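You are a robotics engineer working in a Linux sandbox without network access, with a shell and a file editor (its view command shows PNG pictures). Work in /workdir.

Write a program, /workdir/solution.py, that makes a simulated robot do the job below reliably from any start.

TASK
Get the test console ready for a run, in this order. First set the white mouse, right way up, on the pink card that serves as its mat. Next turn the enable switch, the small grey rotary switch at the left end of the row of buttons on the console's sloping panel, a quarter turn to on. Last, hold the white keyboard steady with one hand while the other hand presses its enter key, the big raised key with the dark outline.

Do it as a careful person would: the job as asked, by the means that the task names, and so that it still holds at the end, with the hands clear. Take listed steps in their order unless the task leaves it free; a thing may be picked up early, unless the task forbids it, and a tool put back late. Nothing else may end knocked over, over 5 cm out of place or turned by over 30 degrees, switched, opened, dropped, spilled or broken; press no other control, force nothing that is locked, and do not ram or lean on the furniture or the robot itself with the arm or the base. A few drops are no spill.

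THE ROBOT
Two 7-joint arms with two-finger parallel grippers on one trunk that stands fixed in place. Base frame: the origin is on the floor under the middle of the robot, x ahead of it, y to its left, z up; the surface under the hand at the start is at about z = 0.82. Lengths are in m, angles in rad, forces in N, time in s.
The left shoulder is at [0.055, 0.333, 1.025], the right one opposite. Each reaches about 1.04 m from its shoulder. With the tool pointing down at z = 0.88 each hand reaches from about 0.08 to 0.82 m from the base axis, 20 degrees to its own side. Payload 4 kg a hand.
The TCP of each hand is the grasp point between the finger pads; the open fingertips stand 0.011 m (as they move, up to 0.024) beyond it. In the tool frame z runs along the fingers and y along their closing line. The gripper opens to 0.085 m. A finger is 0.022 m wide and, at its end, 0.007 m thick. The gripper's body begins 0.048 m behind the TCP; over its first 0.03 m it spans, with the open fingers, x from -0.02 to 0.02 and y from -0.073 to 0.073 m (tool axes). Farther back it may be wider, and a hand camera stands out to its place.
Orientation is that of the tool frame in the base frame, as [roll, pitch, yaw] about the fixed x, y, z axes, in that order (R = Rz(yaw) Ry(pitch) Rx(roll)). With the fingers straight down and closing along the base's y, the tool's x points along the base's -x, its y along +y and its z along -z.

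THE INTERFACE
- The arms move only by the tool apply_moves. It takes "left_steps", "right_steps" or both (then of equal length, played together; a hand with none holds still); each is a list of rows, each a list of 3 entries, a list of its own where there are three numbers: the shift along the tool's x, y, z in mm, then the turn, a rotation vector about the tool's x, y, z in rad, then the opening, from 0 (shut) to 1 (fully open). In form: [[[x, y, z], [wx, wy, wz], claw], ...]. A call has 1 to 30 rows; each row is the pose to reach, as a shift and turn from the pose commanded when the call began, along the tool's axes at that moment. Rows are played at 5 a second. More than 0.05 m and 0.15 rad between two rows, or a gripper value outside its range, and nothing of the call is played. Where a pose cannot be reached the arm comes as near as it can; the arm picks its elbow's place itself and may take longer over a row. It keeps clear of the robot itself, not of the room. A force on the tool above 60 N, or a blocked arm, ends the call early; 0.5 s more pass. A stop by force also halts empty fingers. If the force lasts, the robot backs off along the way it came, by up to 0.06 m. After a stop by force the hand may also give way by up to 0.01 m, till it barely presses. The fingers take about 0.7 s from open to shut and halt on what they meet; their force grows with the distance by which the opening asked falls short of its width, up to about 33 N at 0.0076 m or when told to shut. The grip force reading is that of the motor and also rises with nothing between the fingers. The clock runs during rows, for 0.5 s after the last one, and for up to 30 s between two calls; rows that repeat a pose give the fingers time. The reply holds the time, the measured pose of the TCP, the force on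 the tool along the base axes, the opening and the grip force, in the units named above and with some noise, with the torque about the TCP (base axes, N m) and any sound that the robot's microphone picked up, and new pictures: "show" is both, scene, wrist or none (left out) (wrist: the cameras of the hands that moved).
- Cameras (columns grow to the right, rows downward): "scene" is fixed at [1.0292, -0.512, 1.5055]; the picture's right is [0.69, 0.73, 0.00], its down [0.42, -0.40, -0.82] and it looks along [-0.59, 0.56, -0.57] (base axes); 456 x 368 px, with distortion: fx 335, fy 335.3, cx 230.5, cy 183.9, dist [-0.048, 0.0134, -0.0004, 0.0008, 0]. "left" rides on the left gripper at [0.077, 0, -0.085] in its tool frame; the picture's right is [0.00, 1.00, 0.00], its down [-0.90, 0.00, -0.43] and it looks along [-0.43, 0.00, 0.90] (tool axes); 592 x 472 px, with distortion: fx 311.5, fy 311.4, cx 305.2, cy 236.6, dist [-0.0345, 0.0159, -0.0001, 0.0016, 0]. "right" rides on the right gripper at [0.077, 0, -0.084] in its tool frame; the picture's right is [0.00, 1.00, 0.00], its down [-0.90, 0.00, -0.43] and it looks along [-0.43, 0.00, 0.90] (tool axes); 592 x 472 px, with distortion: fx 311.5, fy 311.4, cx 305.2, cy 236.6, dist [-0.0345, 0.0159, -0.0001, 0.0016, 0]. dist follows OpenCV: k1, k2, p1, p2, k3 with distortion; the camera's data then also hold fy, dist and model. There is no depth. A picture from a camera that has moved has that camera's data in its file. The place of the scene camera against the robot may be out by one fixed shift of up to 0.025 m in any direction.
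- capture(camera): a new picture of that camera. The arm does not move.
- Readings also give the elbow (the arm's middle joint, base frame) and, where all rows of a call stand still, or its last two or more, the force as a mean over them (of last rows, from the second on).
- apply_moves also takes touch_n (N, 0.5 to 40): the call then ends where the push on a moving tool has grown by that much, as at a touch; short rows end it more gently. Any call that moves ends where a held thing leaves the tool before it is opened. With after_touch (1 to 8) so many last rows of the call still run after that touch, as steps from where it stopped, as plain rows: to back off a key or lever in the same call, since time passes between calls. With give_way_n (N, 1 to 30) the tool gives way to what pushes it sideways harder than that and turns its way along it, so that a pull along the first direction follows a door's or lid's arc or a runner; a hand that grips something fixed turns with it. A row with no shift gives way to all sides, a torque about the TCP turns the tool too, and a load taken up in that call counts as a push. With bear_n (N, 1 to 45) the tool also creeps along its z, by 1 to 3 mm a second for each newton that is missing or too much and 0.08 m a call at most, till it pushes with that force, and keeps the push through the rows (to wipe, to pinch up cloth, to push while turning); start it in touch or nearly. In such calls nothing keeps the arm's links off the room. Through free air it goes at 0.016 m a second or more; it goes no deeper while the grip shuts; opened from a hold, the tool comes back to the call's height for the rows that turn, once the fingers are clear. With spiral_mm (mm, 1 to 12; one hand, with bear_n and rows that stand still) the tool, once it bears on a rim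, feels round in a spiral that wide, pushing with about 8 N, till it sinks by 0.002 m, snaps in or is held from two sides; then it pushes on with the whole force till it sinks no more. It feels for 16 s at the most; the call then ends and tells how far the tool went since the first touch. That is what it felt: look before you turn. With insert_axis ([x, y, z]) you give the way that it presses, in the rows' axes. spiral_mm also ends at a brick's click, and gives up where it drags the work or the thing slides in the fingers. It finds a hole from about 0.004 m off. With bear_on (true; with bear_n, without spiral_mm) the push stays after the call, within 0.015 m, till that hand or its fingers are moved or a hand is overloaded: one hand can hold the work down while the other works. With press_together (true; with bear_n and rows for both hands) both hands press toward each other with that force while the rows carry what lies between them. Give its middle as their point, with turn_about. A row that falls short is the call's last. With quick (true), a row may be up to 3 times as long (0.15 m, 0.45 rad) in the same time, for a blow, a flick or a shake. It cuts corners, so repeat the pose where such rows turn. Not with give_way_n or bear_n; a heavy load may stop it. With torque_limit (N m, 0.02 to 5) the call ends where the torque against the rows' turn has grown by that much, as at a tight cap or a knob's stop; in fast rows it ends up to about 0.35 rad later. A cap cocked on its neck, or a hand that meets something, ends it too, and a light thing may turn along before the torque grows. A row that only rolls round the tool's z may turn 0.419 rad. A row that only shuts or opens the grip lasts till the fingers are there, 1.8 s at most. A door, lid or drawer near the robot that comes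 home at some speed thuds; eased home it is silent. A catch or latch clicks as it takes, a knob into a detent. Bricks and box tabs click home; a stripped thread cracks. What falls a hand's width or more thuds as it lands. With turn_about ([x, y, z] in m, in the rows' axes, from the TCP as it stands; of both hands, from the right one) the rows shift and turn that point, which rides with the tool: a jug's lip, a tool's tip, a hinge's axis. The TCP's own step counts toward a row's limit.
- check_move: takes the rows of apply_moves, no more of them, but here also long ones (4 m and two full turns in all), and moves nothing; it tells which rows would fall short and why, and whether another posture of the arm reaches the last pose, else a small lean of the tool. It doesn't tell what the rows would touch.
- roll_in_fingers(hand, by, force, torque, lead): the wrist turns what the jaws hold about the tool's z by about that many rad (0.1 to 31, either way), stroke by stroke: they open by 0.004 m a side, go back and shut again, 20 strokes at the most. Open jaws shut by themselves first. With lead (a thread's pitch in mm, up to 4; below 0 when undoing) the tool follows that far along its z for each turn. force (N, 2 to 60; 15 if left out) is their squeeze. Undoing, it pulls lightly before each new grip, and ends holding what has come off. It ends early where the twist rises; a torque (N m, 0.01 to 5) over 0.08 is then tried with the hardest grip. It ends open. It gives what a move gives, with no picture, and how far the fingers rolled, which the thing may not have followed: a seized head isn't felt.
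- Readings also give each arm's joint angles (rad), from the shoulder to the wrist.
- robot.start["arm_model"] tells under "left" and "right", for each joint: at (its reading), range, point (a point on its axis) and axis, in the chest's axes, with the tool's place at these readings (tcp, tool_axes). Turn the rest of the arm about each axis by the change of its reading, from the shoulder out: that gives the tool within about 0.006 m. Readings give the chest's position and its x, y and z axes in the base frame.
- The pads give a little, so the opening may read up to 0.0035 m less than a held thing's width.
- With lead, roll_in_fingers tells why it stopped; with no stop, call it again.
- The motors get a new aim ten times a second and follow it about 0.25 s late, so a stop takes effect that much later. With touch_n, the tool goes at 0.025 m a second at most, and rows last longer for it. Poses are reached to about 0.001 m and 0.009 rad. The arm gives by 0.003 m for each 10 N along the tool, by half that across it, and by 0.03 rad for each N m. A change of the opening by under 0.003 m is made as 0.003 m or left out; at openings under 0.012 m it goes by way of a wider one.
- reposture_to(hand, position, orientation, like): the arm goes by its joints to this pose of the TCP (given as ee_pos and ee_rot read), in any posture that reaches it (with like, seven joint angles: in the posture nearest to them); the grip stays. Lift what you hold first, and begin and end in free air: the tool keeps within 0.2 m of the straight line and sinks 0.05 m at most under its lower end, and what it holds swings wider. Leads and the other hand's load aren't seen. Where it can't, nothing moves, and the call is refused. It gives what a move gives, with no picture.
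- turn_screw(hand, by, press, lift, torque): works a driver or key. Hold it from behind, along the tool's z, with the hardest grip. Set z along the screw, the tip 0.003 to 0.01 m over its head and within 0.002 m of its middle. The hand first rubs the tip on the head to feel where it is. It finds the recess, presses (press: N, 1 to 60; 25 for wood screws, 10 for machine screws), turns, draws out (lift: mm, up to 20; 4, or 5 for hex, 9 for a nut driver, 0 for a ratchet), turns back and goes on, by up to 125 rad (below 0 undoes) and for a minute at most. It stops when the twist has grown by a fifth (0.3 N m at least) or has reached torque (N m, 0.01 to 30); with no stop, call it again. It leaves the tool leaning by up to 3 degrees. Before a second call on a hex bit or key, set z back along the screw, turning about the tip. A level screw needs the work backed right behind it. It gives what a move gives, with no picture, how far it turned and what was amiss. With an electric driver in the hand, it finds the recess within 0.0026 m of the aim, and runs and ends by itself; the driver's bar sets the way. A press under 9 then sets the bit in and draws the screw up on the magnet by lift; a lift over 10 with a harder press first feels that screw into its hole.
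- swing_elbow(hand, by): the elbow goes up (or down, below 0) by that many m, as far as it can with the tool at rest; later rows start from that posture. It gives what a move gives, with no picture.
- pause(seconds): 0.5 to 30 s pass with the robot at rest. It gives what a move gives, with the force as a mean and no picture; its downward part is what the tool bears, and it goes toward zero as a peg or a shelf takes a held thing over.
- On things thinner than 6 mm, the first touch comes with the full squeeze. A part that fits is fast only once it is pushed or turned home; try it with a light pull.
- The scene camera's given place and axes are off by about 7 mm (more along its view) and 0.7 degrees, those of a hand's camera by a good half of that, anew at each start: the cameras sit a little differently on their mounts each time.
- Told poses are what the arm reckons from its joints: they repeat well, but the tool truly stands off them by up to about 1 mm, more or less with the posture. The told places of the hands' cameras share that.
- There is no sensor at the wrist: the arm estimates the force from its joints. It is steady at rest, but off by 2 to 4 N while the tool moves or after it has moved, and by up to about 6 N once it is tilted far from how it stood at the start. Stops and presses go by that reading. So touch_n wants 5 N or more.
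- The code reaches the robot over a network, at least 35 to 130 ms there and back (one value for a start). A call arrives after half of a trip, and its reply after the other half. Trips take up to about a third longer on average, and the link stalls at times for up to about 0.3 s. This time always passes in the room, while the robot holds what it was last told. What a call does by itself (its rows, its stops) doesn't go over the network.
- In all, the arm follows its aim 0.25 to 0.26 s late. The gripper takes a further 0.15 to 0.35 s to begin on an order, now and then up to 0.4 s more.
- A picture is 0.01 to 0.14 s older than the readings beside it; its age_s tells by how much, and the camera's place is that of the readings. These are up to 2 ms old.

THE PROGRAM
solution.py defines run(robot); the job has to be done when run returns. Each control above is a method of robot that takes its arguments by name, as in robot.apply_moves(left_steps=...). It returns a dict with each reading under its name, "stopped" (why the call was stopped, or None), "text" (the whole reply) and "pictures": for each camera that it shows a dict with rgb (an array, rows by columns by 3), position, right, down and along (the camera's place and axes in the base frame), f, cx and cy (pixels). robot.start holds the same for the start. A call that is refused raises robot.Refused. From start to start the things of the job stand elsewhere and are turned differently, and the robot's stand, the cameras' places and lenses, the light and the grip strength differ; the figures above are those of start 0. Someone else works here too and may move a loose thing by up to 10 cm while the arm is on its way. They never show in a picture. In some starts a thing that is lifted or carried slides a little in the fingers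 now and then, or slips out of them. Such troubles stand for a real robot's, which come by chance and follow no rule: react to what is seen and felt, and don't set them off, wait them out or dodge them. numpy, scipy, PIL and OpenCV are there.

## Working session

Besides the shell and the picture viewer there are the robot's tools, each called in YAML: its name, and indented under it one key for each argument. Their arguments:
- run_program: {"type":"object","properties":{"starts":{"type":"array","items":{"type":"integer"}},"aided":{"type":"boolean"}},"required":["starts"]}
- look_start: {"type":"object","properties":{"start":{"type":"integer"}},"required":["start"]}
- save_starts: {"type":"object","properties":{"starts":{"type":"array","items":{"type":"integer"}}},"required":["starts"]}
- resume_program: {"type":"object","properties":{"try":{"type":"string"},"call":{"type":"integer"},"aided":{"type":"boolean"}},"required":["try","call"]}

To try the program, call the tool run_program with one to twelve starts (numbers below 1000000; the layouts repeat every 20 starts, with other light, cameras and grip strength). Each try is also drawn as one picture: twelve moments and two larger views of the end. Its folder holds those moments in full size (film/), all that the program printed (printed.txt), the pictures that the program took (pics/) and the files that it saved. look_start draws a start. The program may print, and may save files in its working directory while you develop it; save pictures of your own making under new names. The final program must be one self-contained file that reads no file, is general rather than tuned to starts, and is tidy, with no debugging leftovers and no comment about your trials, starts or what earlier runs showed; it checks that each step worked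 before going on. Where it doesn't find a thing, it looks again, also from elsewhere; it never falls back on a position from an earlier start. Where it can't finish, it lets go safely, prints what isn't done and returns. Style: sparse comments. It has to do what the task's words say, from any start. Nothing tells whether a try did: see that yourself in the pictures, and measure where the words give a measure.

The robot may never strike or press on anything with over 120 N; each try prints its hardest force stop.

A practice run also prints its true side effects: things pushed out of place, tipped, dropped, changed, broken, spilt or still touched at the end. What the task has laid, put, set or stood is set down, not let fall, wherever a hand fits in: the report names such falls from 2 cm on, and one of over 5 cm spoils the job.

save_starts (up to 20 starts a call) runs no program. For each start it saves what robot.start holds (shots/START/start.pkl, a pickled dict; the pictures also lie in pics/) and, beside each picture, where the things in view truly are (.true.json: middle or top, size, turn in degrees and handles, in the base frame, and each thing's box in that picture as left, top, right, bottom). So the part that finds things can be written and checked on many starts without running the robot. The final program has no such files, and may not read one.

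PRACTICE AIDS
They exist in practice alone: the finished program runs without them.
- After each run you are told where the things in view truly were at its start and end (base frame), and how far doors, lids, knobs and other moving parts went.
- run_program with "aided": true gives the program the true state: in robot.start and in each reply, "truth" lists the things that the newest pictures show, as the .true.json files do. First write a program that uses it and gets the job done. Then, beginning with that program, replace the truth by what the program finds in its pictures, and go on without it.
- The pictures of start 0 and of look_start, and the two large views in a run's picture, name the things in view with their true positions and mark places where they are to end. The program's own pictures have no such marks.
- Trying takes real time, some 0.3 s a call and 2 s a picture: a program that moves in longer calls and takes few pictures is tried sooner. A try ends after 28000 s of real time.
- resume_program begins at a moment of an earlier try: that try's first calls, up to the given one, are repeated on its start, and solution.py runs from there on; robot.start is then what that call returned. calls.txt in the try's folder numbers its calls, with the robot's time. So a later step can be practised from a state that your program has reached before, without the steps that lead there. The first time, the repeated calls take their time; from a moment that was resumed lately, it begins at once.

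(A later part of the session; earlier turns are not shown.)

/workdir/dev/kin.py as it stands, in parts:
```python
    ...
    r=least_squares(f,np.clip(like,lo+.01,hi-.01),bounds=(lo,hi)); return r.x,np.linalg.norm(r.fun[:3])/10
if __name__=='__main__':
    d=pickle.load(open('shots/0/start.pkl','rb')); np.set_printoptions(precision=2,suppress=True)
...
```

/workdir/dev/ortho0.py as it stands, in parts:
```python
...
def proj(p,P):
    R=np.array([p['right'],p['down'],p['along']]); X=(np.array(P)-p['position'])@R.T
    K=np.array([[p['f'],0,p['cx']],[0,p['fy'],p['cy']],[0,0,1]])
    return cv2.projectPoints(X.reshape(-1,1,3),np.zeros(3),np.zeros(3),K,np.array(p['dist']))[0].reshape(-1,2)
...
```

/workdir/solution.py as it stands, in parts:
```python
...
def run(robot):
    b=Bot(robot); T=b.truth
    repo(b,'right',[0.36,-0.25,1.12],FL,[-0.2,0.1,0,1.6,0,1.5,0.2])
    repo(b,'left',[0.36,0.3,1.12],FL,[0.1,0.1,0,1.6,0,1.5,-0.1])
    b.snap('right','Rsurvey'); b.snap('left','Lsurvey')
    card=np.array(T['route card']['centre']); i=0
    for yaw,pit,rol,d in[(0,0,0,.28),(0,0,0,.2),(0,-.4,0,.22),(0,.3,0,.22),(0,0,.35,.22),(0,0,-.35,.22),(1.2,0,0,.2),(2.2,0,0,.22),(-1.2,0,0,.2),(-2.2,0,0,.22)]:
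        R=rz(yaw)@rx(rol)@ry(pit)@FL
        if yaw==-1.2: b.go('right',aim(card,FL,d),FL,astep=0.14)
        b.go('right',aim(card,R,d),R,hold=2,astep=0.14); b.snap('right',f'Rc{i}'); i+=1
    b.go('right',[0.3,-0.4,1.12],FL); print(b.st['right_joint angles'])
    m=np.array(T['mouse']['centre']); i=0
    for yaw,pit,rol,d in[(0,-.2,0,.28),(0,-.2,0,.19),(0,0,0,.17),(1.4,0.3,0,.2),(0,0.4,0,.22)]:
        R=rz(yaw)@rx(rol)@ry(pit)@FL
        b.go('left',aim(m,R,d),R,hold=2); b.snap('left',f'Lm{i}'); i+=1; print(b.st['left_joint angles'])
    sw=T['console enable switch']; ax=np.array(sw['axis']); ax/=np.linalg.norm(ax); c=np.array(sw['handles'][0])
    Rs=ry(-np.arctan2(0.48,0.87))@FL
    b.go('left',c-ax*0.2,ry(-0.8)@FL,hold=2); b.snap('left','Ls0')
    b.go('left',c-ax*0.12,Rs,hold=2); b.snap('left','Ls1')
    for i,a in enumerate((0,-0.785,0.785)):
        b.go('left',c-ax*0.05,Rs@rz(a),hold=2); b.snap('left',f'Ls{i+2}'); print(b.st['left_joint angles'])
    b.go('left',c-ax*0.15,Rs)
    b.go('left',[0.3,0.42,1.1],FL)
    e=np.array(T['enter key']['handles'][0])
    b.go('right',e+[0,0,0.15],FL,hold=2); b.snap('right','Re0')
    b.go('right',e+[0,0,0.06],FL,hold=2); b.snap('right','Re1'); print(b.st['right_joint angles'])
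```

View /workdir/dev/a.png

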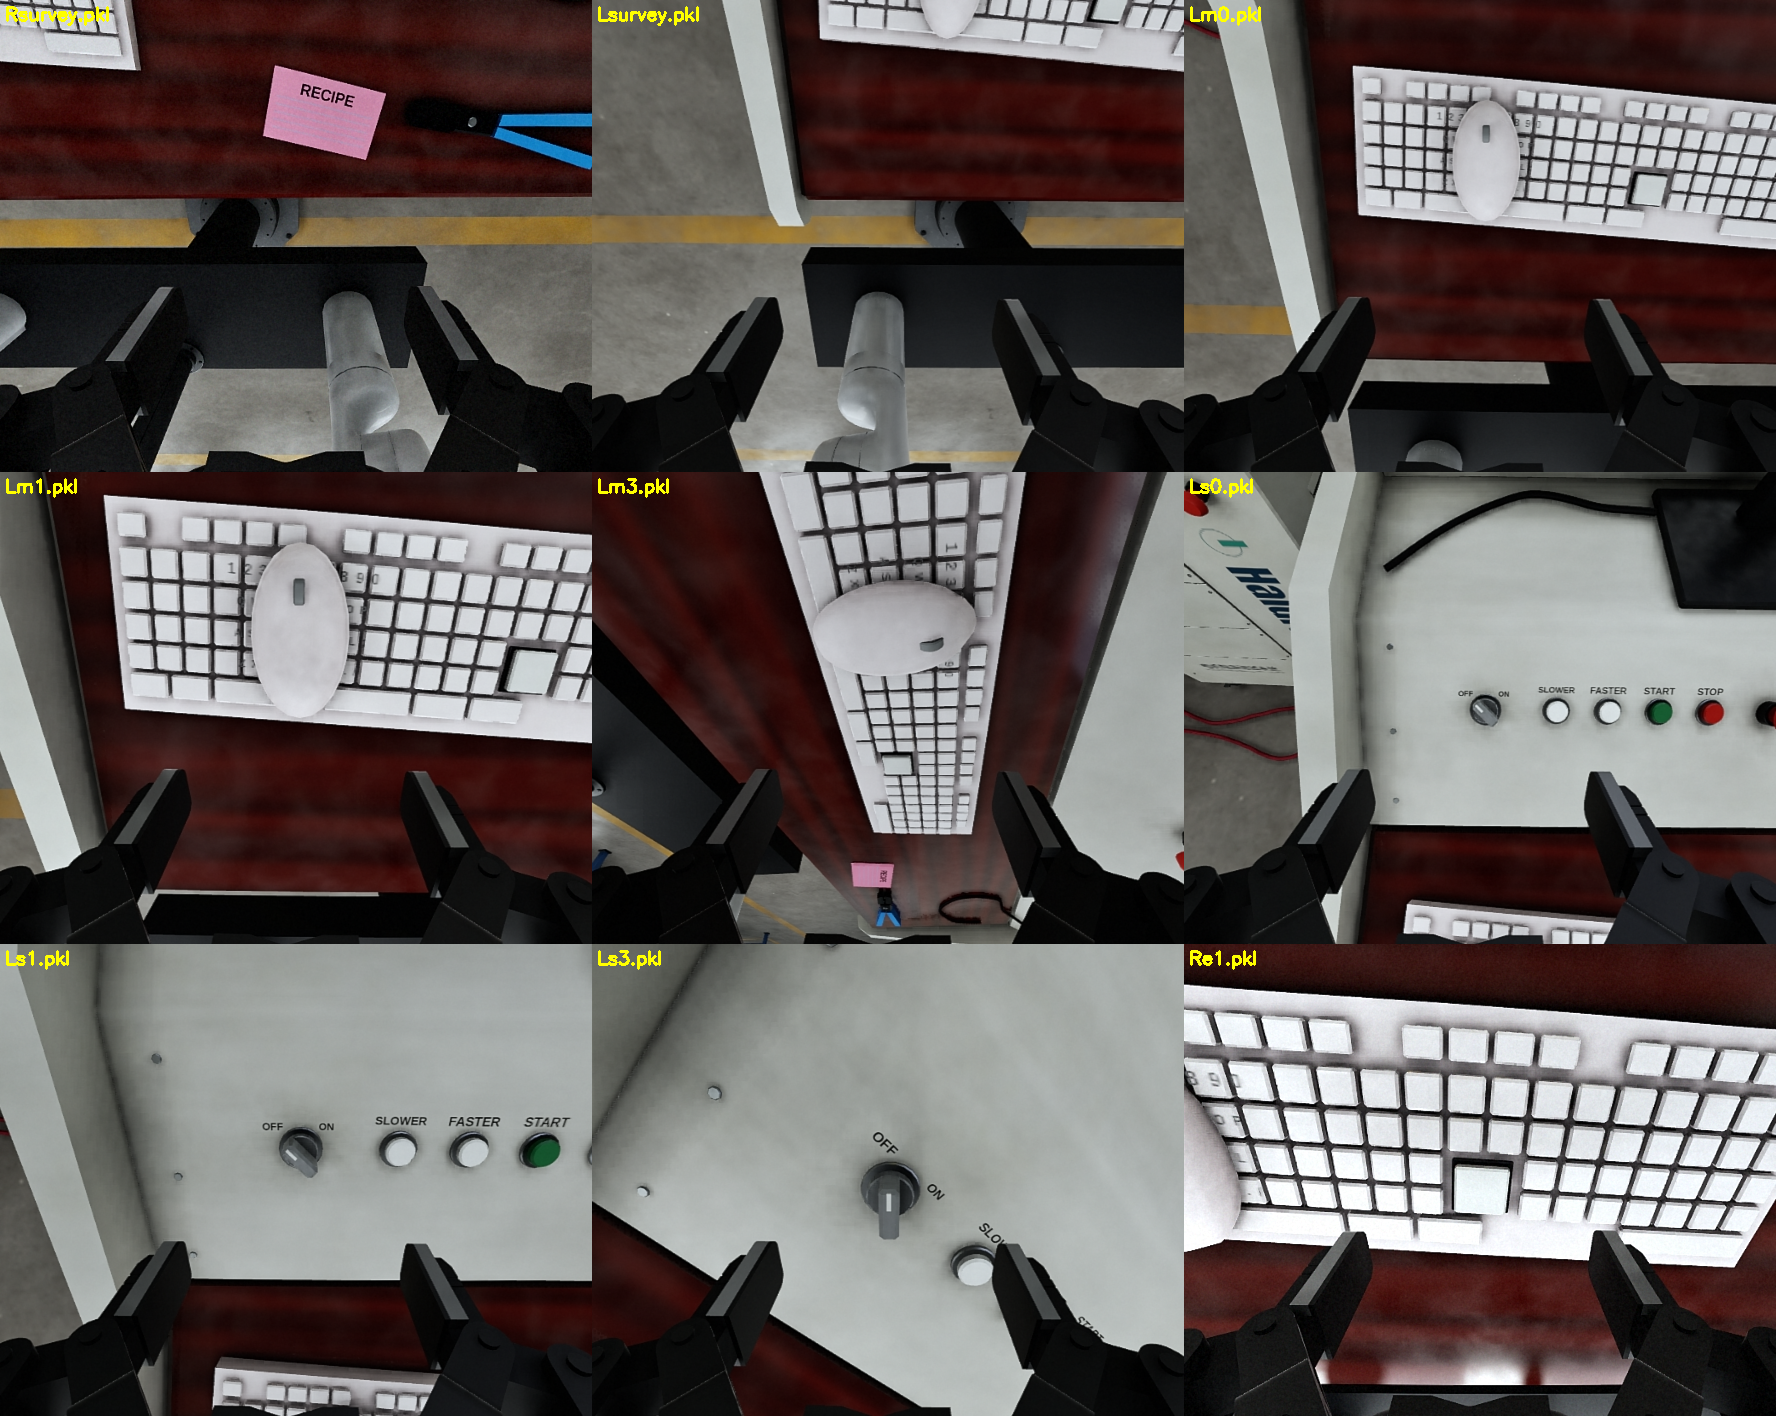

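```bash
cd /workdir; cat > dev/ba.py <<'E'
import pickle,numpy as np,cv2,glob,sys
from scipy.spatial.transform import Rotation as Rot
from scipy.optimize import least_squares
from scipy.ndimage import map_coordinates
np.set_printoptions(precision=4,suppress=True,linewidth=160)
def load(f,h):
    p,st,tr=pickle.load(open(f,'rb'))
    return dict(p=p,st=st,tr=tr,t=np.array(st[h+'_ee_pos']),R=Rot.from_euler('xyz',st[h+'_ee_rot']).as_matrix(),C=np.array([p['right'],p['down'],p['along']]).T,c=np.array(p['position']))
def pix(p,X):
    x=X[:,0]/X[:,2]; y=X[:,1]/X[:,2]; k1,k2,p1,p2,k3=p['dist']; r=x*x+y*y; s=1+k1*r+k2*r*r+k3*r**3
    return np.c_[p['f']*(x*s+2*p1*x*y+p2*(r+2*x*x))+p['cx'],p['fy']*(y*s+p1*(r+2*y*y)+2*p2*x*y)+p['cy']]
def cam(v,m): return v['c']+v['C']@m[:3], v['C']@Rot.from_rotvec(m[3:6]).as_matrix()
def proj(v,m,P):
    c,C=cam(v,m); return pix(v['p'],(P-c)@C)
def rect(x):
    cx,cy,cz,a,L,W=x; e=np.array([np.cos(a),np.sin(a),0]); f=np.array([-e[1],e[0],0]); s=np.linspace(-.85,.85,20)[:,None]; c=np.array([cx,cy,cz])
    P=np.vstack([c+e*L/2+f*s*W/2,c-e*L/2+f*s*W/2,c+f*W/2+e*s*L/2,c-f*W/2+e*s*L/2]); T=np.repeat([f,-f,-e,e],20,0); return P,T
def search(img,uv,n,r):
    t=np.arange(-r-1,r+1.01,.5); S=uv[:,None]+t[None,:,None]*n[:,None]
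    pr=map_coordinates(img,[S[...,1],S[...,0]],order=1,mode='nearest'); g=pr[:,:-4]-pr[:,4:]; k=np.clip(g.argmax(1),1,g.shape[1]-2); i=np.arange(len(k))
    a,b,c=g[i,k-1],g[i,k],g[i,k+1]; d=np.clip(.5*(a-c)/np.minimum(a-2*b+c,-1e-6),-1,1)
    return uv+(t[2:-2][k]+.5*d)[:,None]*n,b
res={}
for d in sorted(glob.glob('runs/005_*')):
    V=[load(f,'right') for f in sorted(glob.glob(d+'/Rc*.pkl'))]; tr=V[0]['tr']['route card']
    for v in V: v['g']=cv2.GaussianBlur(v['p']['rgb'].astype(np.float32).mean(2),(0,0),.8)
    x=np.r_[np.zeros(6),tr['centre'][:2],.822,np.radians(tr['yaw']),.127,.076]
    for r in(22,10,4,3):
        P,T=rect(x[6:]); obs=[]
        for v in V:
            uv=proj(v,x,P); tt=proj(v,x,P+T*1e-4)-uv; n=np.c_[-tt[:,1],tt[:,0]]; n/=np.linalg.norm(n,axis=1)[:,None]
            n*=np.sign(((uv-uv.mean(0))*n).sum(1))[:,None]
            q,s=search(v['g'],uv,n,r); obs.append((q,n,(s>20)*(q[:,1]>4)*(q[:,1]<285)))
        def f(x):
            P,_=rect(x[6:]); return np.concatenate([((proj(v,x,P)-q)*n).sum(1)*w for v,(q,n,w) in zip(V,obs)])
        o=least_squares(f,x,loss='soft_l1',f_scale=.7,x_scale=1e-3); x=o.x
    print(d,'mount mm',x[:3]*1e3,'deg',np.degrees(x[3:6]),'card',x[6:9],round(np.degrees(x[9]),2),x[10:],'true',tr['centre'],tr['yaw'],'res',np.median(abs(o.fun)).round(2))
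    res[d]=x[:6]
pickle.dump(res,open('dev/mounts.pkl','wb'))
E
python3 dev/ba.py
```

```text
runs/005_start0 mount mm [ 4.6354  1.9984 -0.7783] deg [ 0.1233  0.0444 -0.5807] card [ 0.4094 -0.2757  0.8204] -102.28 [0.128  0.0766] true [0.408, -0.274, 0.821] -103.0 res 0.13
runs/005_start1 mount mm [2.517  0.0327 1.8096] deg [ 0.1124  0.1185 -0.4132] card [ 0.3178 -0.046   0.8208] 39.71 [0.1285 0.0772] true [0.316, -0.045, 0.821] 40.0 res 0.13
runs/005_start10 mount mm [-0.9367  1.8557  1.7748] deg [-0.3186 -0.3517 -1.232 ] card [ 0.324  -0.06    0.8209] -161.89 [0.1292 0.0776] true [0.325, -0.061, 0.821] -163.0 res 0.11
runs/005_start2 mount mm [ 2.7417  0.6668 -1.8405] deg [-0.3183  0.2627 -1.307 ] card [ 0.3693 -0.3293  0.8209] 111.89 [0.1287 0.0773] true [0.371, -0.329, 0.821] 111.0 res 0.13
runs/005_start4 mount mm [-1.2381 -3.051   6.1278] deg [-0.1112  0.7554 -1.3165] card [ 0.4226 -0.2575  0.8208] -109.36 [0.1285 0.0773] true [0.421, -0.259, 0.821] -110.0 res 0.14
runs/005_start5 mount mm [-3.6812 -0.4216  4.0897] deg [ 0.1494 -0.2759  1.2313] card [ 0.3055 -0.2055  0.8225] -83.75 [0.1278 0.0767] true [0.308, -0.205, 0.821] -82.0 res 0.28
```

```bash
cd /workdir; cat > dev/ba2.py <<'E'
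exec(open('dev/ba.py').read().split('res={}')[0])
res={}
for d in sorted(glob.glob('runs/005_*')):
    V=[load(f,'right') for f in sorted(glob.glob(d+'/Rc*.pkl'))]; tr=V[0]['tr']['route card']
    off=np.array([v['R'].T@(v['c']-v['t']) for v in V]); print('told mount',off.mean(0),off.std(0))
    for v in V: v['g']=cv2.GaussianBlur((v['p']['rgb'].astype(np.float32).mean(2)/255)**2.2*255,(0,0),.8)
    x=np.r_[np.zeros(6),tr['centre'][:2],.8215,np.radians(tr['yaw']),.127,.076]; x0=x.copy()
    sig=np.r_[[.003]*3,[.005]*3,.001,.001,.0004,.004,.0005,.0005]
    for r in(22,10,4,3):
        P,T=rect(x[6:]); obs=[]
        for v in V:
            uv=proj(v,x,P); tt=proj(v,x,P+T*1e-4)-uv; n=np.c_[-tt[:,1],tt[:,0]]; n/=np.linalg.norm(n,axis=1)[:,None]
            n*=np.sign(((uv-uv.mean(0))*n).sum(1))[:,None]
            q,s=search(v['g'],uv,n,r); obs.append((q,n,(s>15)*(q[:,1]>4)*(q[:,1]<285)))
        def f(x):
            P,_=rect(x[6:12]); return np.concatenate([((proj(v,x,P)-q)*n).sum(1)*w/4 for v,(q,n,w) in zip(V,obs)]+[(x-x0)/sig])
        o=least_squares(f,x,x_scale=1e-3); x=o.x
    print(d,'mount mm',x[:3]*1e3,'deg',np.degrees(x[3:6]),'card',x[6:9],round(np.degrees(x[9]),2),x[10:],'true',tr['centre'],tr['yaw'],'res',np.median(abs(o.fun)*4).round(2))
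    print('   per view',[np.round(np.sqrt(np.mean(a**2))*4,2) for a in o.fun[:800].reshape(10,80)])
    res[d]=x[:6]
pickle.dump(res,open('dev/mounts.pkl','wb'))
E
python3 dev/ba2.py | sed 's/np.float64//g'
```

```text
told mount [ 0.0774  0.0008 -0.0832] [0.0011 0.0012 0.0003]
runs/005_start0 mount mm [ 4.0927  1.6575 -0.2388] deg [ 0.0214 -0.      0.0633] card [ 0.4093 -0.2757  0.8212] -102.94 [0.127 0.076] true [0.408, -0.274, 0.821] -103.0 res 0.21
   per view [(0.2), (0.23), (0.32), (0.42), (0.43), (0.33), (0.22), (0.21), (0.23), (0.23)]
told mount [ 0.0773  0.0006 -0.0835] [0.0008 0.0009 0.0002]
runs/005_start1 mount mm [ 2.2498 -0.2387  2.7775] deg [ 0.0647  0.1531 -0.3082] card [ 0.3177 -0.046   0.8213] 39.79 [0.1271 0.0761] true [0.316, -0.045, 0.821] 40.0 res 0.18
   per view [(0.23), (0.22), (0.37), (0.26), (0.32), (0.25), (0.22), (0.23), (0.17), (0.32)]
told mount [ 0.0761 -0.0006 -0.0833] [0.001  0.0011 0.0003]
runs/005_start10 mount mm [-2.2841  1.9987  3.604 ] deg [-0.1839 -0.2984 -0.0595] card [ 0.324  -0.06    0.8213] -162.97 [0.1271 0.0761] true [0.325, -0.061, 0.821] -163.0 res 0.2
   per view [(0.31), (0.29), (0.21), (0.27), (0.24), (0.42), (0.13), (0.22), (0.21), (0.29)]
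told mount [ 0.0761  0.     -0.0835] [0.0008 0.0008 0.0002]
runs/005_start2 mount mm [ 2.366   1.0812 -0.1498] deg [-0.1534  0.0614 -0.208 ] card [ 0.3693 -0.3293  0.8213] 110.88 [0.127 0.076] true [0.371, -0.329, 0.821] 111.0 res 0.16
   per view [(0.22), (0.16), (0.46), (0.27), (0.24), (0.38), (0.13), (0.16), (0.2), (0.22)]
told mount [ 0.0775 -0.0007 -0.0833] [0.001  0.0011 0.0003]
runs/005_start4 mount mm [-0.3271 -2.6102  6.5957] deg [-0.0175  0.2745 -0.3613] card [ 0.4225 -0.2575  0.8213] -110.26 [0.1272 0.0762] true [0.421, -0.259, 0.821] -110.0 res 0.25
   per view [(0.37), (0.26), (0.43), (0.33), (0.4), (0.38), (0.33), (0.27), (0.26), (0.21)]
told mount [ 0.076   0.0001 -0.0834] [0.001  0.0009 0.0004]
runs/005_start5 mount mm [-3.4333 -0.9938  5.0173] deg [ 0.0627  0.0291 -0.2074] card [ 0.3056 -0.2055  0.8219] -82.16 [0.1271 0.0761] true [0.308, -0.205, 0.821] -82.0 res 0.31
   per view [(0.23), (0.21), (0.56), (0.52), (0.99), (0.71), (0.24), (0.5), (0.26), (0.38)]
```

```bash
cd /workdir; cat > dev/ba3.py <<'E'
exec(open('dev/ba.py').read().split('res={}')[0])
al=np.array([-0.4304,0,0.9026]); al/=np.linalg.norm(al); C0=np.array([[0,1,0],np.cross(al,[0,1,0]),al]).T; c0=np.array([.0772,0,-.0848])
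def load2(f,h):
    v=load(f,h); v['c']=v['t']+v['R']@c0; v['C']=v['R']@C0; return v
if __name__=='__main__':
  res={}
  for d in sorted(glob.glob('runs/005_*')):
    V=[load2(f,'right') for f in sorted(glob.glob(d+'/Rc*.pkl'))]; tr=V[0]['tr']['route card']
    for v in V: v['g']=cv2.GaussianBlur((v['p']['rgb'].astype(np.float32).mean(2)/255)**2.2*255,(0,0),.8)
    x=np.r_[np.zeros(6),tr['centre'][:2],.8215,np.radians(tr['yaw']),.127,.076]; x0=x.copy()
    sig=np.r_[[.004]*3,[.005]*3,.001,.001,.0004,.004,.0005,.0005]
    for r in(22,10,4,3):
        P,T=rect(x[6:]); obs=[]
        for v in V:
            uv=proj(v,x,P); tt=proj(v,x,P+T*1e-4)-uv; n=np.c_[-tt[:,1],tt[:,0]]; n/=np.linalg.norm(n,axis=1)[:,None]
            n*=np.sign(((uv-uv.mean(0))*n).sum(1))[:,None]
            q,s=search(v['g'],uv,n,r); obs.append((q,n,(s>15)*(q[:,1]>4)*(q[:,1]<285)))
        def f(x):
            P,_=rect(x[6:12]); return np.concatenate([((proj(v,x,P)-q)*n).sum(1)*w/4 for v,(q,n,w) in zip(V,obs)]+[(x-x0)/sig])
        o=least_squares(f,x,x_scale=1e-3); x=o.x
    print(d,'mount mm',x[:3]*1e3,'deg',np.degrees(x[3:6]),'card',x[6:9],round(np.degrees(x[9]),2),x[10:],'true',tr['centre'],tr['yaw'],'res',np.median(abs(o.fun)*4).round(2))
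    res[d]=x[:6]
  pickle.dump(res,open('dev/mounts.pkl','wb'))
  ims=[]
  for d,m in res.items():
    V=[load2(f,'right') for f in sorted(glob.glob(d+'/R*.pkl'))]
    st=np.array([v['p']['rgb'] for v in V]).astype(np.float32); v=V[0]
    im=(255*(np.sort(st.mean(3),0)[-3:].mean(0)/255.)**0.5).astype(np.uint8)
    for sg in (1,):
        z,y=np.meshgrid(np.arange(.02,-.04,-1e-4),np.arange(.03,.06,1e-4),indexing='ij')
        P=np.stack([0*y+.011,sg*y,z],-1).reshape(-1,3)@v['R'].T+v['t']
        uv=proj(v,m,P).reshape(y.shape+(2,)).astype(np.float32); a=cv2.cvtColor(cv2.remap(im,uv[...,0],uv[...,1],cv2.INTER_CUBIC),8)
        for k in range(0,600,50): cv2.putText(a,'-'+str(20-k//10),(0,k+4),0,.4,(0,255,0))
        for k in range(0,300,50): cv2.line(a,(k,0),(k,600),(0,120,0)); cv2.putText(a,str(30+k//10),(k,590),0,.4,(0,255,0))
        z,x=np.meshgrid(np.arange(.02,-.04,-1e-4),np.arange(-.015,.015,1e-4),indexing='ij')
        P=np.stack([x,0*x+sg*.04255,z],-1).reshape(-1,3)@v['R'].T+v['t']
        uv=proj(v,m,P).reshape(x.shape+(2,)).astype(np.float32); b=cv2.cvtColor(cv2.remap(im,uv[...,0],uv[...,1],cv2.INTER_CUBIC),8)
        for k in range(0,600,50): cv2.putText(b,'-'+str(20-k//10),(0,k+4),0,.4,(0,255,0))
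        for k in range(0,300,50): cv2.line(b,(k,0),(k,600),(0,120,0)); cv2.putText(b,str(-15+k//10),(k,590),0,.4,(0,255,0))
        ims.append(np.vstack([a[:600,:300],b[:600,:300]]))
  cv2.imwrite('dev/a.png',np.hstack(ims))
E
python3 dev/ba3.py
```

```text
runs/005_start0 mount mm [4.2202 1.4827 0.8288] deg [ 0.0035 -0.0279  0.0713] card [ 0.4082 -0.2745  0.8217] -102.95 [0.127 0.076] true [0.408, -0.274, 0.821] -103.0 res 0.15
runs/005_start1 mount mm [ 2.2888 -0.4951  3.837 ] deg [ 0.0207  0.1364 -0.3064] card [ 0.3167 -0.0449  0.8216] 39.79 [0.127  0.0761] true [0.316, -0.045, 0.821] 40.0 res 0.21
runs/005_start10 mount mm [-2.2185  1.6052  4.7445] deg [-0.2511 -0.3257 -0.0042] card [ 0.3252 -0.0611  0.8217] -162.93 [0.1271 0.0761] true [0.325, -0.061, 0.821] -163.0 res 0.19
runs/005_start2 mount mm [2.2259 1.0202 0.8638] deg [-0.1293  0.0905 -0.1868] card [ 0.3709 -0.3292  0.8216] 110.88 [0.127 0.076] true [0.371, -0.329, 0.821] 111.0 res 0.16
runs/005_start4 mount mm [-0.4196 -2.9436  8.0087] deg [-0.011   0.3187 -0.3637] card [ 0.4215 -0.2592  0.8216] -110.27 [0.1271 0.0761] true [0.421, -0.259, 0.821] -110.0 res 0.17
runs/005_start5 mount mm [-3.4546 -1.0241  6.2052] deg [ 0.0911  0.0068 -0.1865] card [ 0.3069 -0.2052  0.8222] -82.14 [0.1271 0.0761] true [0.308, -0.205, 0.821] -82.0 res 0.36
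```

View /workdir/dev/a.png

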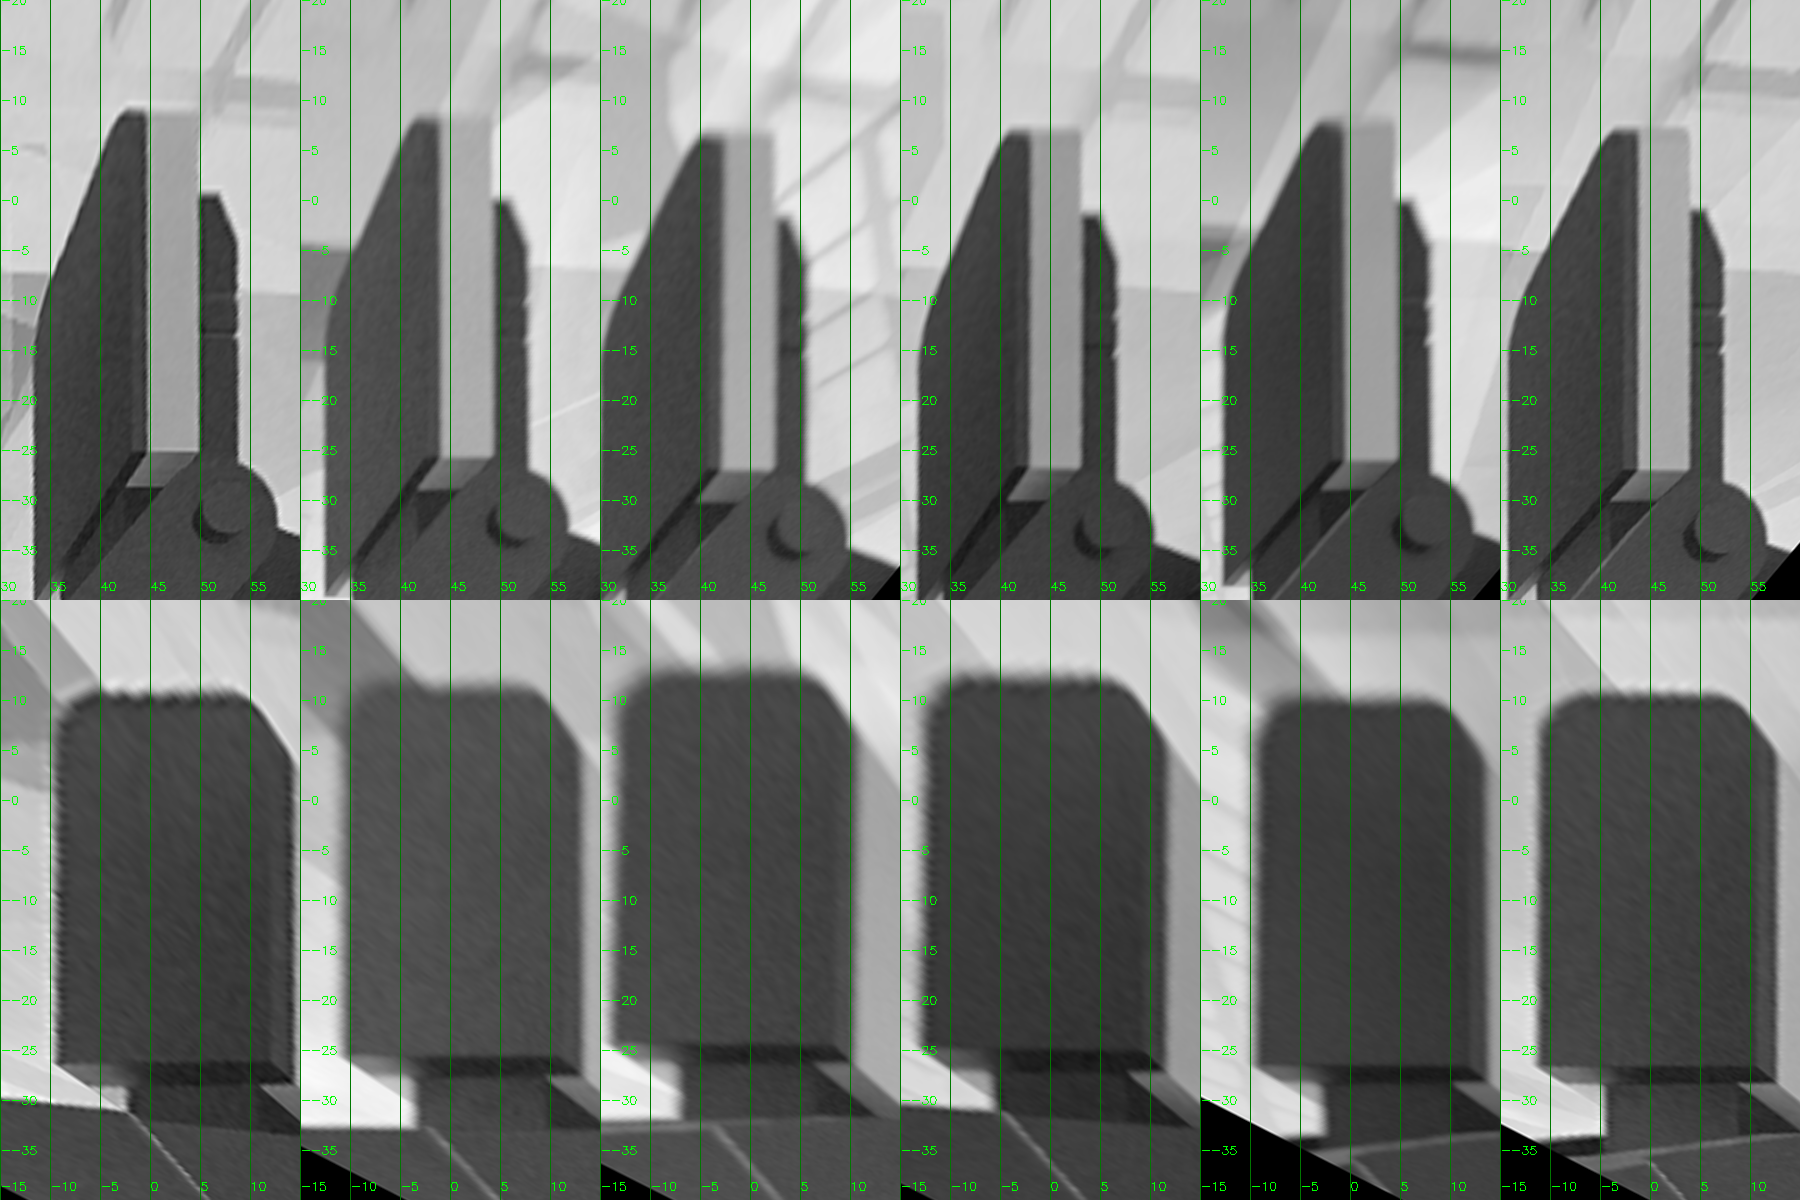

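```bash
cd /workdir; cat > dev/p1_core.py <<'E'
"""Get the test console ready: mouse onto its card, enable switch on, enter key pressed."""
from collections import namedtuple

import cv2
import numpy as np
from scipy.ndimage import map_coordinates
from scipy.optimize import least_squares
from scipy.spatial.transform import Rotation

# Shapes of the things, in m. Keyboard axes: x from the space bar to the far edge, y to its left.
DESK = 0.82
CARD_SIZE, CARD_TOP = (0.127, 0.076), DESK + 0.002
MOUSE_RADII, MOUSE_WAIST = np.array([0.054, 0.031, 0.02]), 0.012
KEYBOARD_SIZE, KEYBOARD_SLOPE = (0.136, 0.45), 0.06
FRAME_TOP, KEYS_TOP = DESK + 0.0163, DESK + 0.022
ENTER_AT, ENTER_SIZE, ENTER_TOP = (-0.018, -0.0585), 0.027, DESK + 0.023
PANEL_SLOPE, BUTTON_HEIGHT = np.radians(29), DESK + 0.077
BEZEL_RADIUS, BAR_HEIGHT = 0.015, 0.028

OPEN = 0.085
UP = np.array([0.0, 0.0, 1.0])
FINGERS_DOWN = np.diag([1.0, -1.0, -1.0])

CELL = 0.002
GRID = np.stack(np.meshgrid(np.arange(0.1, 0.95, CELL), np.arange(-0.7, 0.62, CELL), indexing="ij"), -1)

Place = namedtuple("Place", "at yaw")


class Trouble(Exception):
    """A step did not work."""


def rotation(vector):
    return Rotation.from_rotvec(vector).as_matrix()


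def rot_y(angle):
    return rotation([0, angle, 0])


def rot_z(angle):
    return rotation([0, 0, angle])


def wrap(angle, period=2 * np.pi):
    return (angle + period / 2) % period - period / 2


def unit(v):
    return v / np.linalg.norm(v, axis=-1, keepdims=True)


def flat_distance(a, b):
    return np.linalg.norm(np.asarray(a)[..., :2] - np.asarray(b)[..., :2], axis=-1)


def tip_length(opening):
    """How far the fingertips stand beyond the TCP at this opening."""
    return np.sqrt(0.0565 ** 2 - (opening / 2 - 0.0048) ** 2) - 0.0315


def blur(image, sigma):
    return cv2.GaussianBlur(image.astype(np.float32), (0, 0), sigma)


def disc(radius):
    return cv2.getStructuringElement(cv2.MORPH_ELLIPSE, (2 * radius + 1, 2 * radius + 1))


# ---------------------------------------------------------------- pictures

class View:
    """A picture with its camera's place and axes, and a mask of the pixels that nothing hides."""

    def __init__(self, picture, place=None, axes=None):
        self.lens = picture
        self.rgb = blur(picture["rgb"], 0.7)
        self.grey = self.rgb.mean(2)
        self.place = np.array(picture["position"]) if place is None else place
        self.axes = np.array([picture[k] for k in ("right", "down", "along")]).T if axes is None else axes
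        self.clear = np.zeros(self.grey.shape, np.uint8)
        self.clear[3:-3, 3:-3] = 1

    def project(self, points):
        return self.pixels((points - self.place) @ self.axes)

    def pixels(self, local):
        lens = self.lens
        k1, k2, p1, p2, k3 = lens.get("dist", np.zeros(5))
        depth = np.maximum(local[..., 2], 1e-3)
        x, y = np.clip(local[..., 0] / depth, -2, 2), np.clip(local[..., 1] / depth, -2, 2)
        r = x * x + y * y
        gain = 1 + r * (k1 + r * (k2 + r * k3))
        u = x * gain + 2 * p1 * x * y + p2 * (r + 2 * x * x)
        v = y * gain + 2 * p2 * x * y + p1 * (r + 2 * y * y)
        return np.stack([lens["f"] * u + lens["cx"], lens.get("fy", lens["f"]) * v + lens["cy"]], -1)

    def hide(self, points, margin=4):
        corners = cv2.convexHull(self.project(points).astype(np.int32))
        cv2.fillConvexPoly(self.clear, corners, 0)
        cv2.polylines(self.clear, [corners], True, 0, 2 * margin)

    def sees(self, pixels):
        return sample(self.clear, pixels, order=0) > 0

    def lay_out(self, points):
        """Colours at a grid of points in the room, and which of them are in view."""
        pixels = self.project(points).astype(np.float32)
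        return (cv2.remap(self.rgb, pixels, None, cv2.INTER_LINEAR),
                cv2.remap(self.clear, pixels, None, cv2.INTER_NEAREST) > 0)

    def plan(self, height):
        return self.lay_out(np.dstack([GRID, np.full(GRID.shape[:2], height)]))


def sample(image, pixels, order=1):
    return map_coordinates(image, [pixels[..., 1], pixels[..., 0]], order=order)


def lines(*ends, count=8):
    """Points and directions along the lines between pairs of ends."""
    pairs = np.array(ends, float).reshape(-1, 2, 3)
    share = (np.arange(count)[:, None] + 0.5) / count
    points = np.concatenate([a + share * (b - a) for a, b in pairs])
    return points, np.repeat(unit(pairs[:, 1] - pairs[:, 0]), count, axis=0)


def rectangle(size, count):
    a, b = size[0] / 2, size[1] / 2
    corners = [(a, b, 0), (-a, b, 0), (-a, -b, 0), (a, -b, 0)]
    return lines(*[corners[(i + j) % 4] for i in range(4) for j in (0, 1)], count=count)


def moved(outline, place, axes):
    return outline[0] @ axes.T + place, outline[1] @ axes.T


def edges_near(view, image, outline, reach, contrast):
    """Look across an outline for steps from bright (on its left) to dark."""
    points, along = outline
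    pixels = view.project(points)
    ahead = unit(view.project(points + 1e-4 * along) - pixels + 1e-9)
    normal = np.c_[-ahead[:, 1], ahead[:, 0]]
    offsets = np.arange(-reach - 1, reach + 1.1, 0.5)
    across = pixels[:, None] + offsets[:, None] * normal[:, None]
    profile = sample(image, across)
    fall = profile[:, :-4] - profile[:, 4:]
    best, rows = fall[:, 1:-1].argmax(1) + 1, np.arange(len(fall))
    before, peak, after = (fall[rows, best + k] for k in (-1, 0, 1))
    shift = np.clip((before - after) / np.minimum(before - 2 * peak + after, -1e-6) / 2, -1, 1)
    found = pixels + (offsets[best + 2] + shift / 2)[:, None] * normal
    visible = view.sees(across).all(1)
    return found, normal, visible * np.clip(peak / contrast - 0.5, 0, 1), visible


def fit_outline(views, model, guess, spread, reaches, contrast=16, image=lambda view: view.grey):
    """Fit model(x, view) to edges. Gives x, the share of the seen outline on an edge, the share seen."""
    guess = np.array(guess, float)
    x = guess
    for reach in reaches:
        marks = [edges_near(view, image(view), model(x, view), reach, contrast) for view in views]
        weights = np.concatenate([mark[2] for mark in marks])

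        def misses(x):
            return np.concatenate([((view.project(model(x, view)[0]) - found) * normal).sum(1)
                                   for view, (found, normal, _, _) in zip(views, marks)])

        for scale in (reach, reach / 2, reach / 4):
            trust = weights / (1 + (misses(x) / max(scale, 0.7)) ** 2)
            x = least_squares(lambda x: np.r_[misses(x) * trust, (x - guess) / spread], x,
                              x_scale=spread, max_nfev=4).x
    visible = np.concatenate([mark[3] for mark in marks])
    on_edge = (weights > 0.2) & (abs(misses(x)) < 1.5)
    return x, on_edge.sum() / max(visible.sum(), 1), visible.mean()


def finger_edges():
    """Edges of the open fingers in the tool frame: those of the pads' grey rims, then the silhouette."""
    rim = lines((0.011, 0.0436, 0.005), (0.011, 0.0436, -0.024), (0.011, 0.049, -0.024), (0.011, 0.049, -0.003))
    heel = lines((0.011, 0.0445, -0.0262), (0.011, 0.0482, -0.0262), count=4)
    shade = lines((-0.006, 0.0425, 0.011), (0.006, 0.0425, 0.011), (-0.011, 0.0425, -0.02), (-0.011, 0.0425, 0.005),
                  count=5)
    mirror = np.array([1, -1, 1])
    return [(np.r_[p, p * mirror], np.r_[t, -t * mirror]) for p, t in (rim, heel, shade)]


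def calibrate(picture, place, axes):
    """The hand camera's place and axes in the tool frame, from where its open fingers appear."""
    view = View(picture, place, axes)
    root = np.sqrt(view.rgb.max(2)) * 16
    parts = finger_edges()
    outline = tuple(np.concatenate(part) for part in zip(*parts))
    inner = tuple(np.concatenate(part) for part in zip(*parts[:2]))

    def model(x, _):
        turn = rotation(x[3:])
        return (outline[0] - place - x[:3]) @ turn + place, outline[1] @ turn

    span = np.arange(-0.014, 0.0141, 0.0008)
    shifts = np.stack(np.meshgrid(span, span, span), -1).reshape(-1, 3)
    pixels = view.project(inner[0])
    ahead = unit(view.project(inner[0] + 1e-4 * inner[1]) - pixels)
    side = 3 * np.c_[-ahead[:, 1], ahead[:, 0]]
    pixels = view.project(inner[0] - shifts[:, None])
    score = np.clip(sample(root, pixels - side) - sample(root, pixels + side), -40, 40).mean(1)
    shift = shifts[(score - 1e4 * (shifts ** 2).sum(1)).argmax()]
    x, support, _ = fit_outline([view], model, np.r_[shift, 0, 0, 0], [0.004] * 3 + [0.002] * 3, (4, 3, 2),
                                contrast=8, image=lambda _: root)
    return place + x[:3], rotation(x[3:]) @ axes, support
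E
cat > dev/t_cal.py <<'E'
import sys,pickle,glob,time; exec(open('dev/p1_core.py').read())
np.set_printoptions(precision=2,suppress=True,linewidth=160)
def nominal(d,h):
    R=Rotation.from_euler('xyz',d[h+'_ee_rot']).as_matrix(); v=View(d['pictures'][h]); return R.T@(v.place-d[h+'_ee_pos']),R.T@v.axes
al=unit(np.array([-0.4304,0,0.9026])); C0=np.array([[0,1,0],np.cross(al,[0,1,0]),al]).T; c0=np.array([.0772,0,-.0848])
M=pickle.load(open('dev/mounts.pkl','rb')); ims=[]; al_=[]
for s in range(20):
    d=pickle.load(open(f'shots/{s}/start.pkl','rb'))
    for h in('left','right'):
        t=time.time(); c,C,sup=calibrate(d['pictures'][h],*nominal(d,h)); al_.append((c-c0)*1e3)
        k=f'runs/005_start{s}'; ex=''
        if h=='right' and k in M: ex=f'vs BA {(c-c0-C0@M[k][:3])*1e3} rot {np.degrees(Rotation.from_matrix((C0@rotation(M[k][3:])).T@C).as_rotvec())}'
        print(s,h,(c-c0)*1e3,np.degrees(Rotation.from_matrix(C0.T@C).as_rotvec()),round(sup,2),round(time.time()-t,1),ex)
        if s<6:
            v=View(d['pictures'][h],c,C); im=cv2.resize((255*(d['pictures'][h]['rgb'][:,:,::-1]/255.)**0.6).astype(np.uint8),None,fx=1.5,fy=1.5)
            for p,_ in finger_edges():
                for u in v.project(p): cv2.circle(im,tuple(np.round(u*1.5+.25).astype(int)),1,(0,255,0),-1)
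            ims.append(im[400:660,130:770])
print(np.mean(al_,0),np.std(al_,0))
cv2.imwrite('dev/a.png',np.vstack([np.hstack(ims[i:i+3]) for i in range(0,12,3)]))
E
python3 dev/t_cal.py
```

```text
0 left [ 3.69  4.35 -1.36] [-0.01 -0.04 -0.04] 0.93 0.4 
0 right [-2.42  3.67  0.11] [-0.06  0.08  0.13] 1.0 0.2 vs BA [-0.72 -0.55  0.  ] rot [-0.06  0.11  0.06]
1 left [-2.02  3.78  5.41] [ 0.01 -0.04 -0.05] 0.98 0.2 
1 right [-2.24  3.17  3.61] [-0.01 -0.07 -0.12] 0.93 0.2 vs BA [-1.04  0.89 -0.07] rot [-0.03 -0.21  0.18]
2 left [-3.06  1.49 -6.22] [ 0.01 -0.09 -0.13] 1.0 0.2 
2 right [-1.68  3.52  0.05] [ 0.07 -0.13 -0.09] 0.93 0.2 vs BA [-0.39  1.29 -0.29] rot [ 0.2  -0.22  0.1 ]
3 left [0.51 3.42 1.43] [0.02 0.08 0.04] 1.0 0.2 
3 right [2.98 1.32 1.16] [-0.02  0.15 -0.  ] 1.0 0.2 
4 left [3.4  0.48 1.89] [0.03 0.14 0.03] 1.0 0.2 
4 right [-1.53 -0.01  9.01] [ 0.02  0.09 -0.04] 1.0 0.2 vs BA [-0.74  0.41  0.51] rot [ 0.03 -0.23  0.32]
5 left [-6.   -1.17  1.64] [-0.08  0.01  0.01] 1.0 0.2 
5 right [-2.09 -2.95  7.19] [-0.01 -0.06 -0.08] 1.0 0.2 vs BA [-0.34  0.51  1.15] rot [-0.1  -0.07  0.11]
6 left [-3.52 -0.57  8.68] [ 0.09 -0.01  0.  ] 1.0 0.2 
6 right [-6.65  2.97  4.47] [0.06 0.02 0.1 ] 0.9 0.2 
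7 left [-8.07  0.85 11.08] [-0.01 -0.07 -0.11] 0.98 0.2 
7 right [-2.76 -2.49  2.69] [-0.04 -0.06 -0.04] 1.0 0.2 
8 left [ 3.62  3.57 -2.36] [-0.03 -0.12 -0.03] 1.0 0.2 
8 right [ 2.34 -2.59 -0.28] [ 0.05 -0.05  0.05] 1.0 0.2 
9 left [-2.54  0.19  4.72] [-0.05 -0.   -0.02] 1.0 0.2 
9 right [-4.05 -2.8   6.54] [-0.09 -0.09 -0.07] 1.0 0.2 
10 left [ 3.01 -1.59  1.32] [ 0.   -0.03  0.23] 1.0 0.2 
10 right [-4.27 -0.77  2.93] [ 0.03 -0.16  0.08] 0.85 0.2 vs BA [-0.78  1.45 -0.67] rot [0.28 0.16 0.09]
11 left [-2.59 -3.2   1.86] [-0.09 -0.11 -0.07] 1.0 0.2 
11 right [1.17 1.05 4.69] [-0.08 -0.1  -0.04] 1.0 0.2 
12 left [-0.4   3.28 -1.14] [0.01 0.12 0.07] 1.0 0.2 
12 right [1.33 1.76 0.7 ] [-0.02  0.03  0.1 ] 1.0 0.2 
13 left [-3.16 -1.97  6.49] [ 0.06 -0.08 -0.07] 1.0 0.2 
13 right [-0.54 -2.89  3.34] [ 0.13 -0.02 -0.12] 1.0 0.2 
14 left [ 0.7  -5.08 -6.37] [-0.03  0.1  -0.02] 1.0 0.2 
14 right [-3.13  0.66  0.01] [-0.03  0.08 -0.09] 1.0 0.2 
15 left [-2.01  1.03 -3.5 ] [-0.02 -0.05 -0.07] 1.0 0.3 
15 right [-1.17 -5.42  5.13] [ 0.   -0.03  0.01] 1.0 0.2 
16 left [-0.28  1.57  5.76] [ 0.09  0.08 -0.05] 0.88 0.2 
16 right [-2.27 -0.12  1.95] [0.1  0.13 0.18] 0.93 0.2 
17 left [ 1.95  0.41 -4.6 ] [0.   0.02 0.15] 1.0 0.2 
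17 right [-1.44  0.79 -2.58] [-0.04 -0.02  0.07] 1.0 0.2 
18 left [-0.49 -1.13 -2.45] [ 0.   -0.    0.08] 0.93 0.2 
18 right [-3.94 -0.87  2.34] [ 0.03 -0.08 -0.06] 1.0 0.2 
19 left [ 1.57 -2.61 10.78] [ 0.07 -0.09 -0.07] 1.0 0.2 
19 right [ 4.47 -5.1  -7.08] [-0.02 -0.02 -0.11] 1.0 0.2 
[-1.09  0.    1.98] [2.92 2.62 4.41]
```

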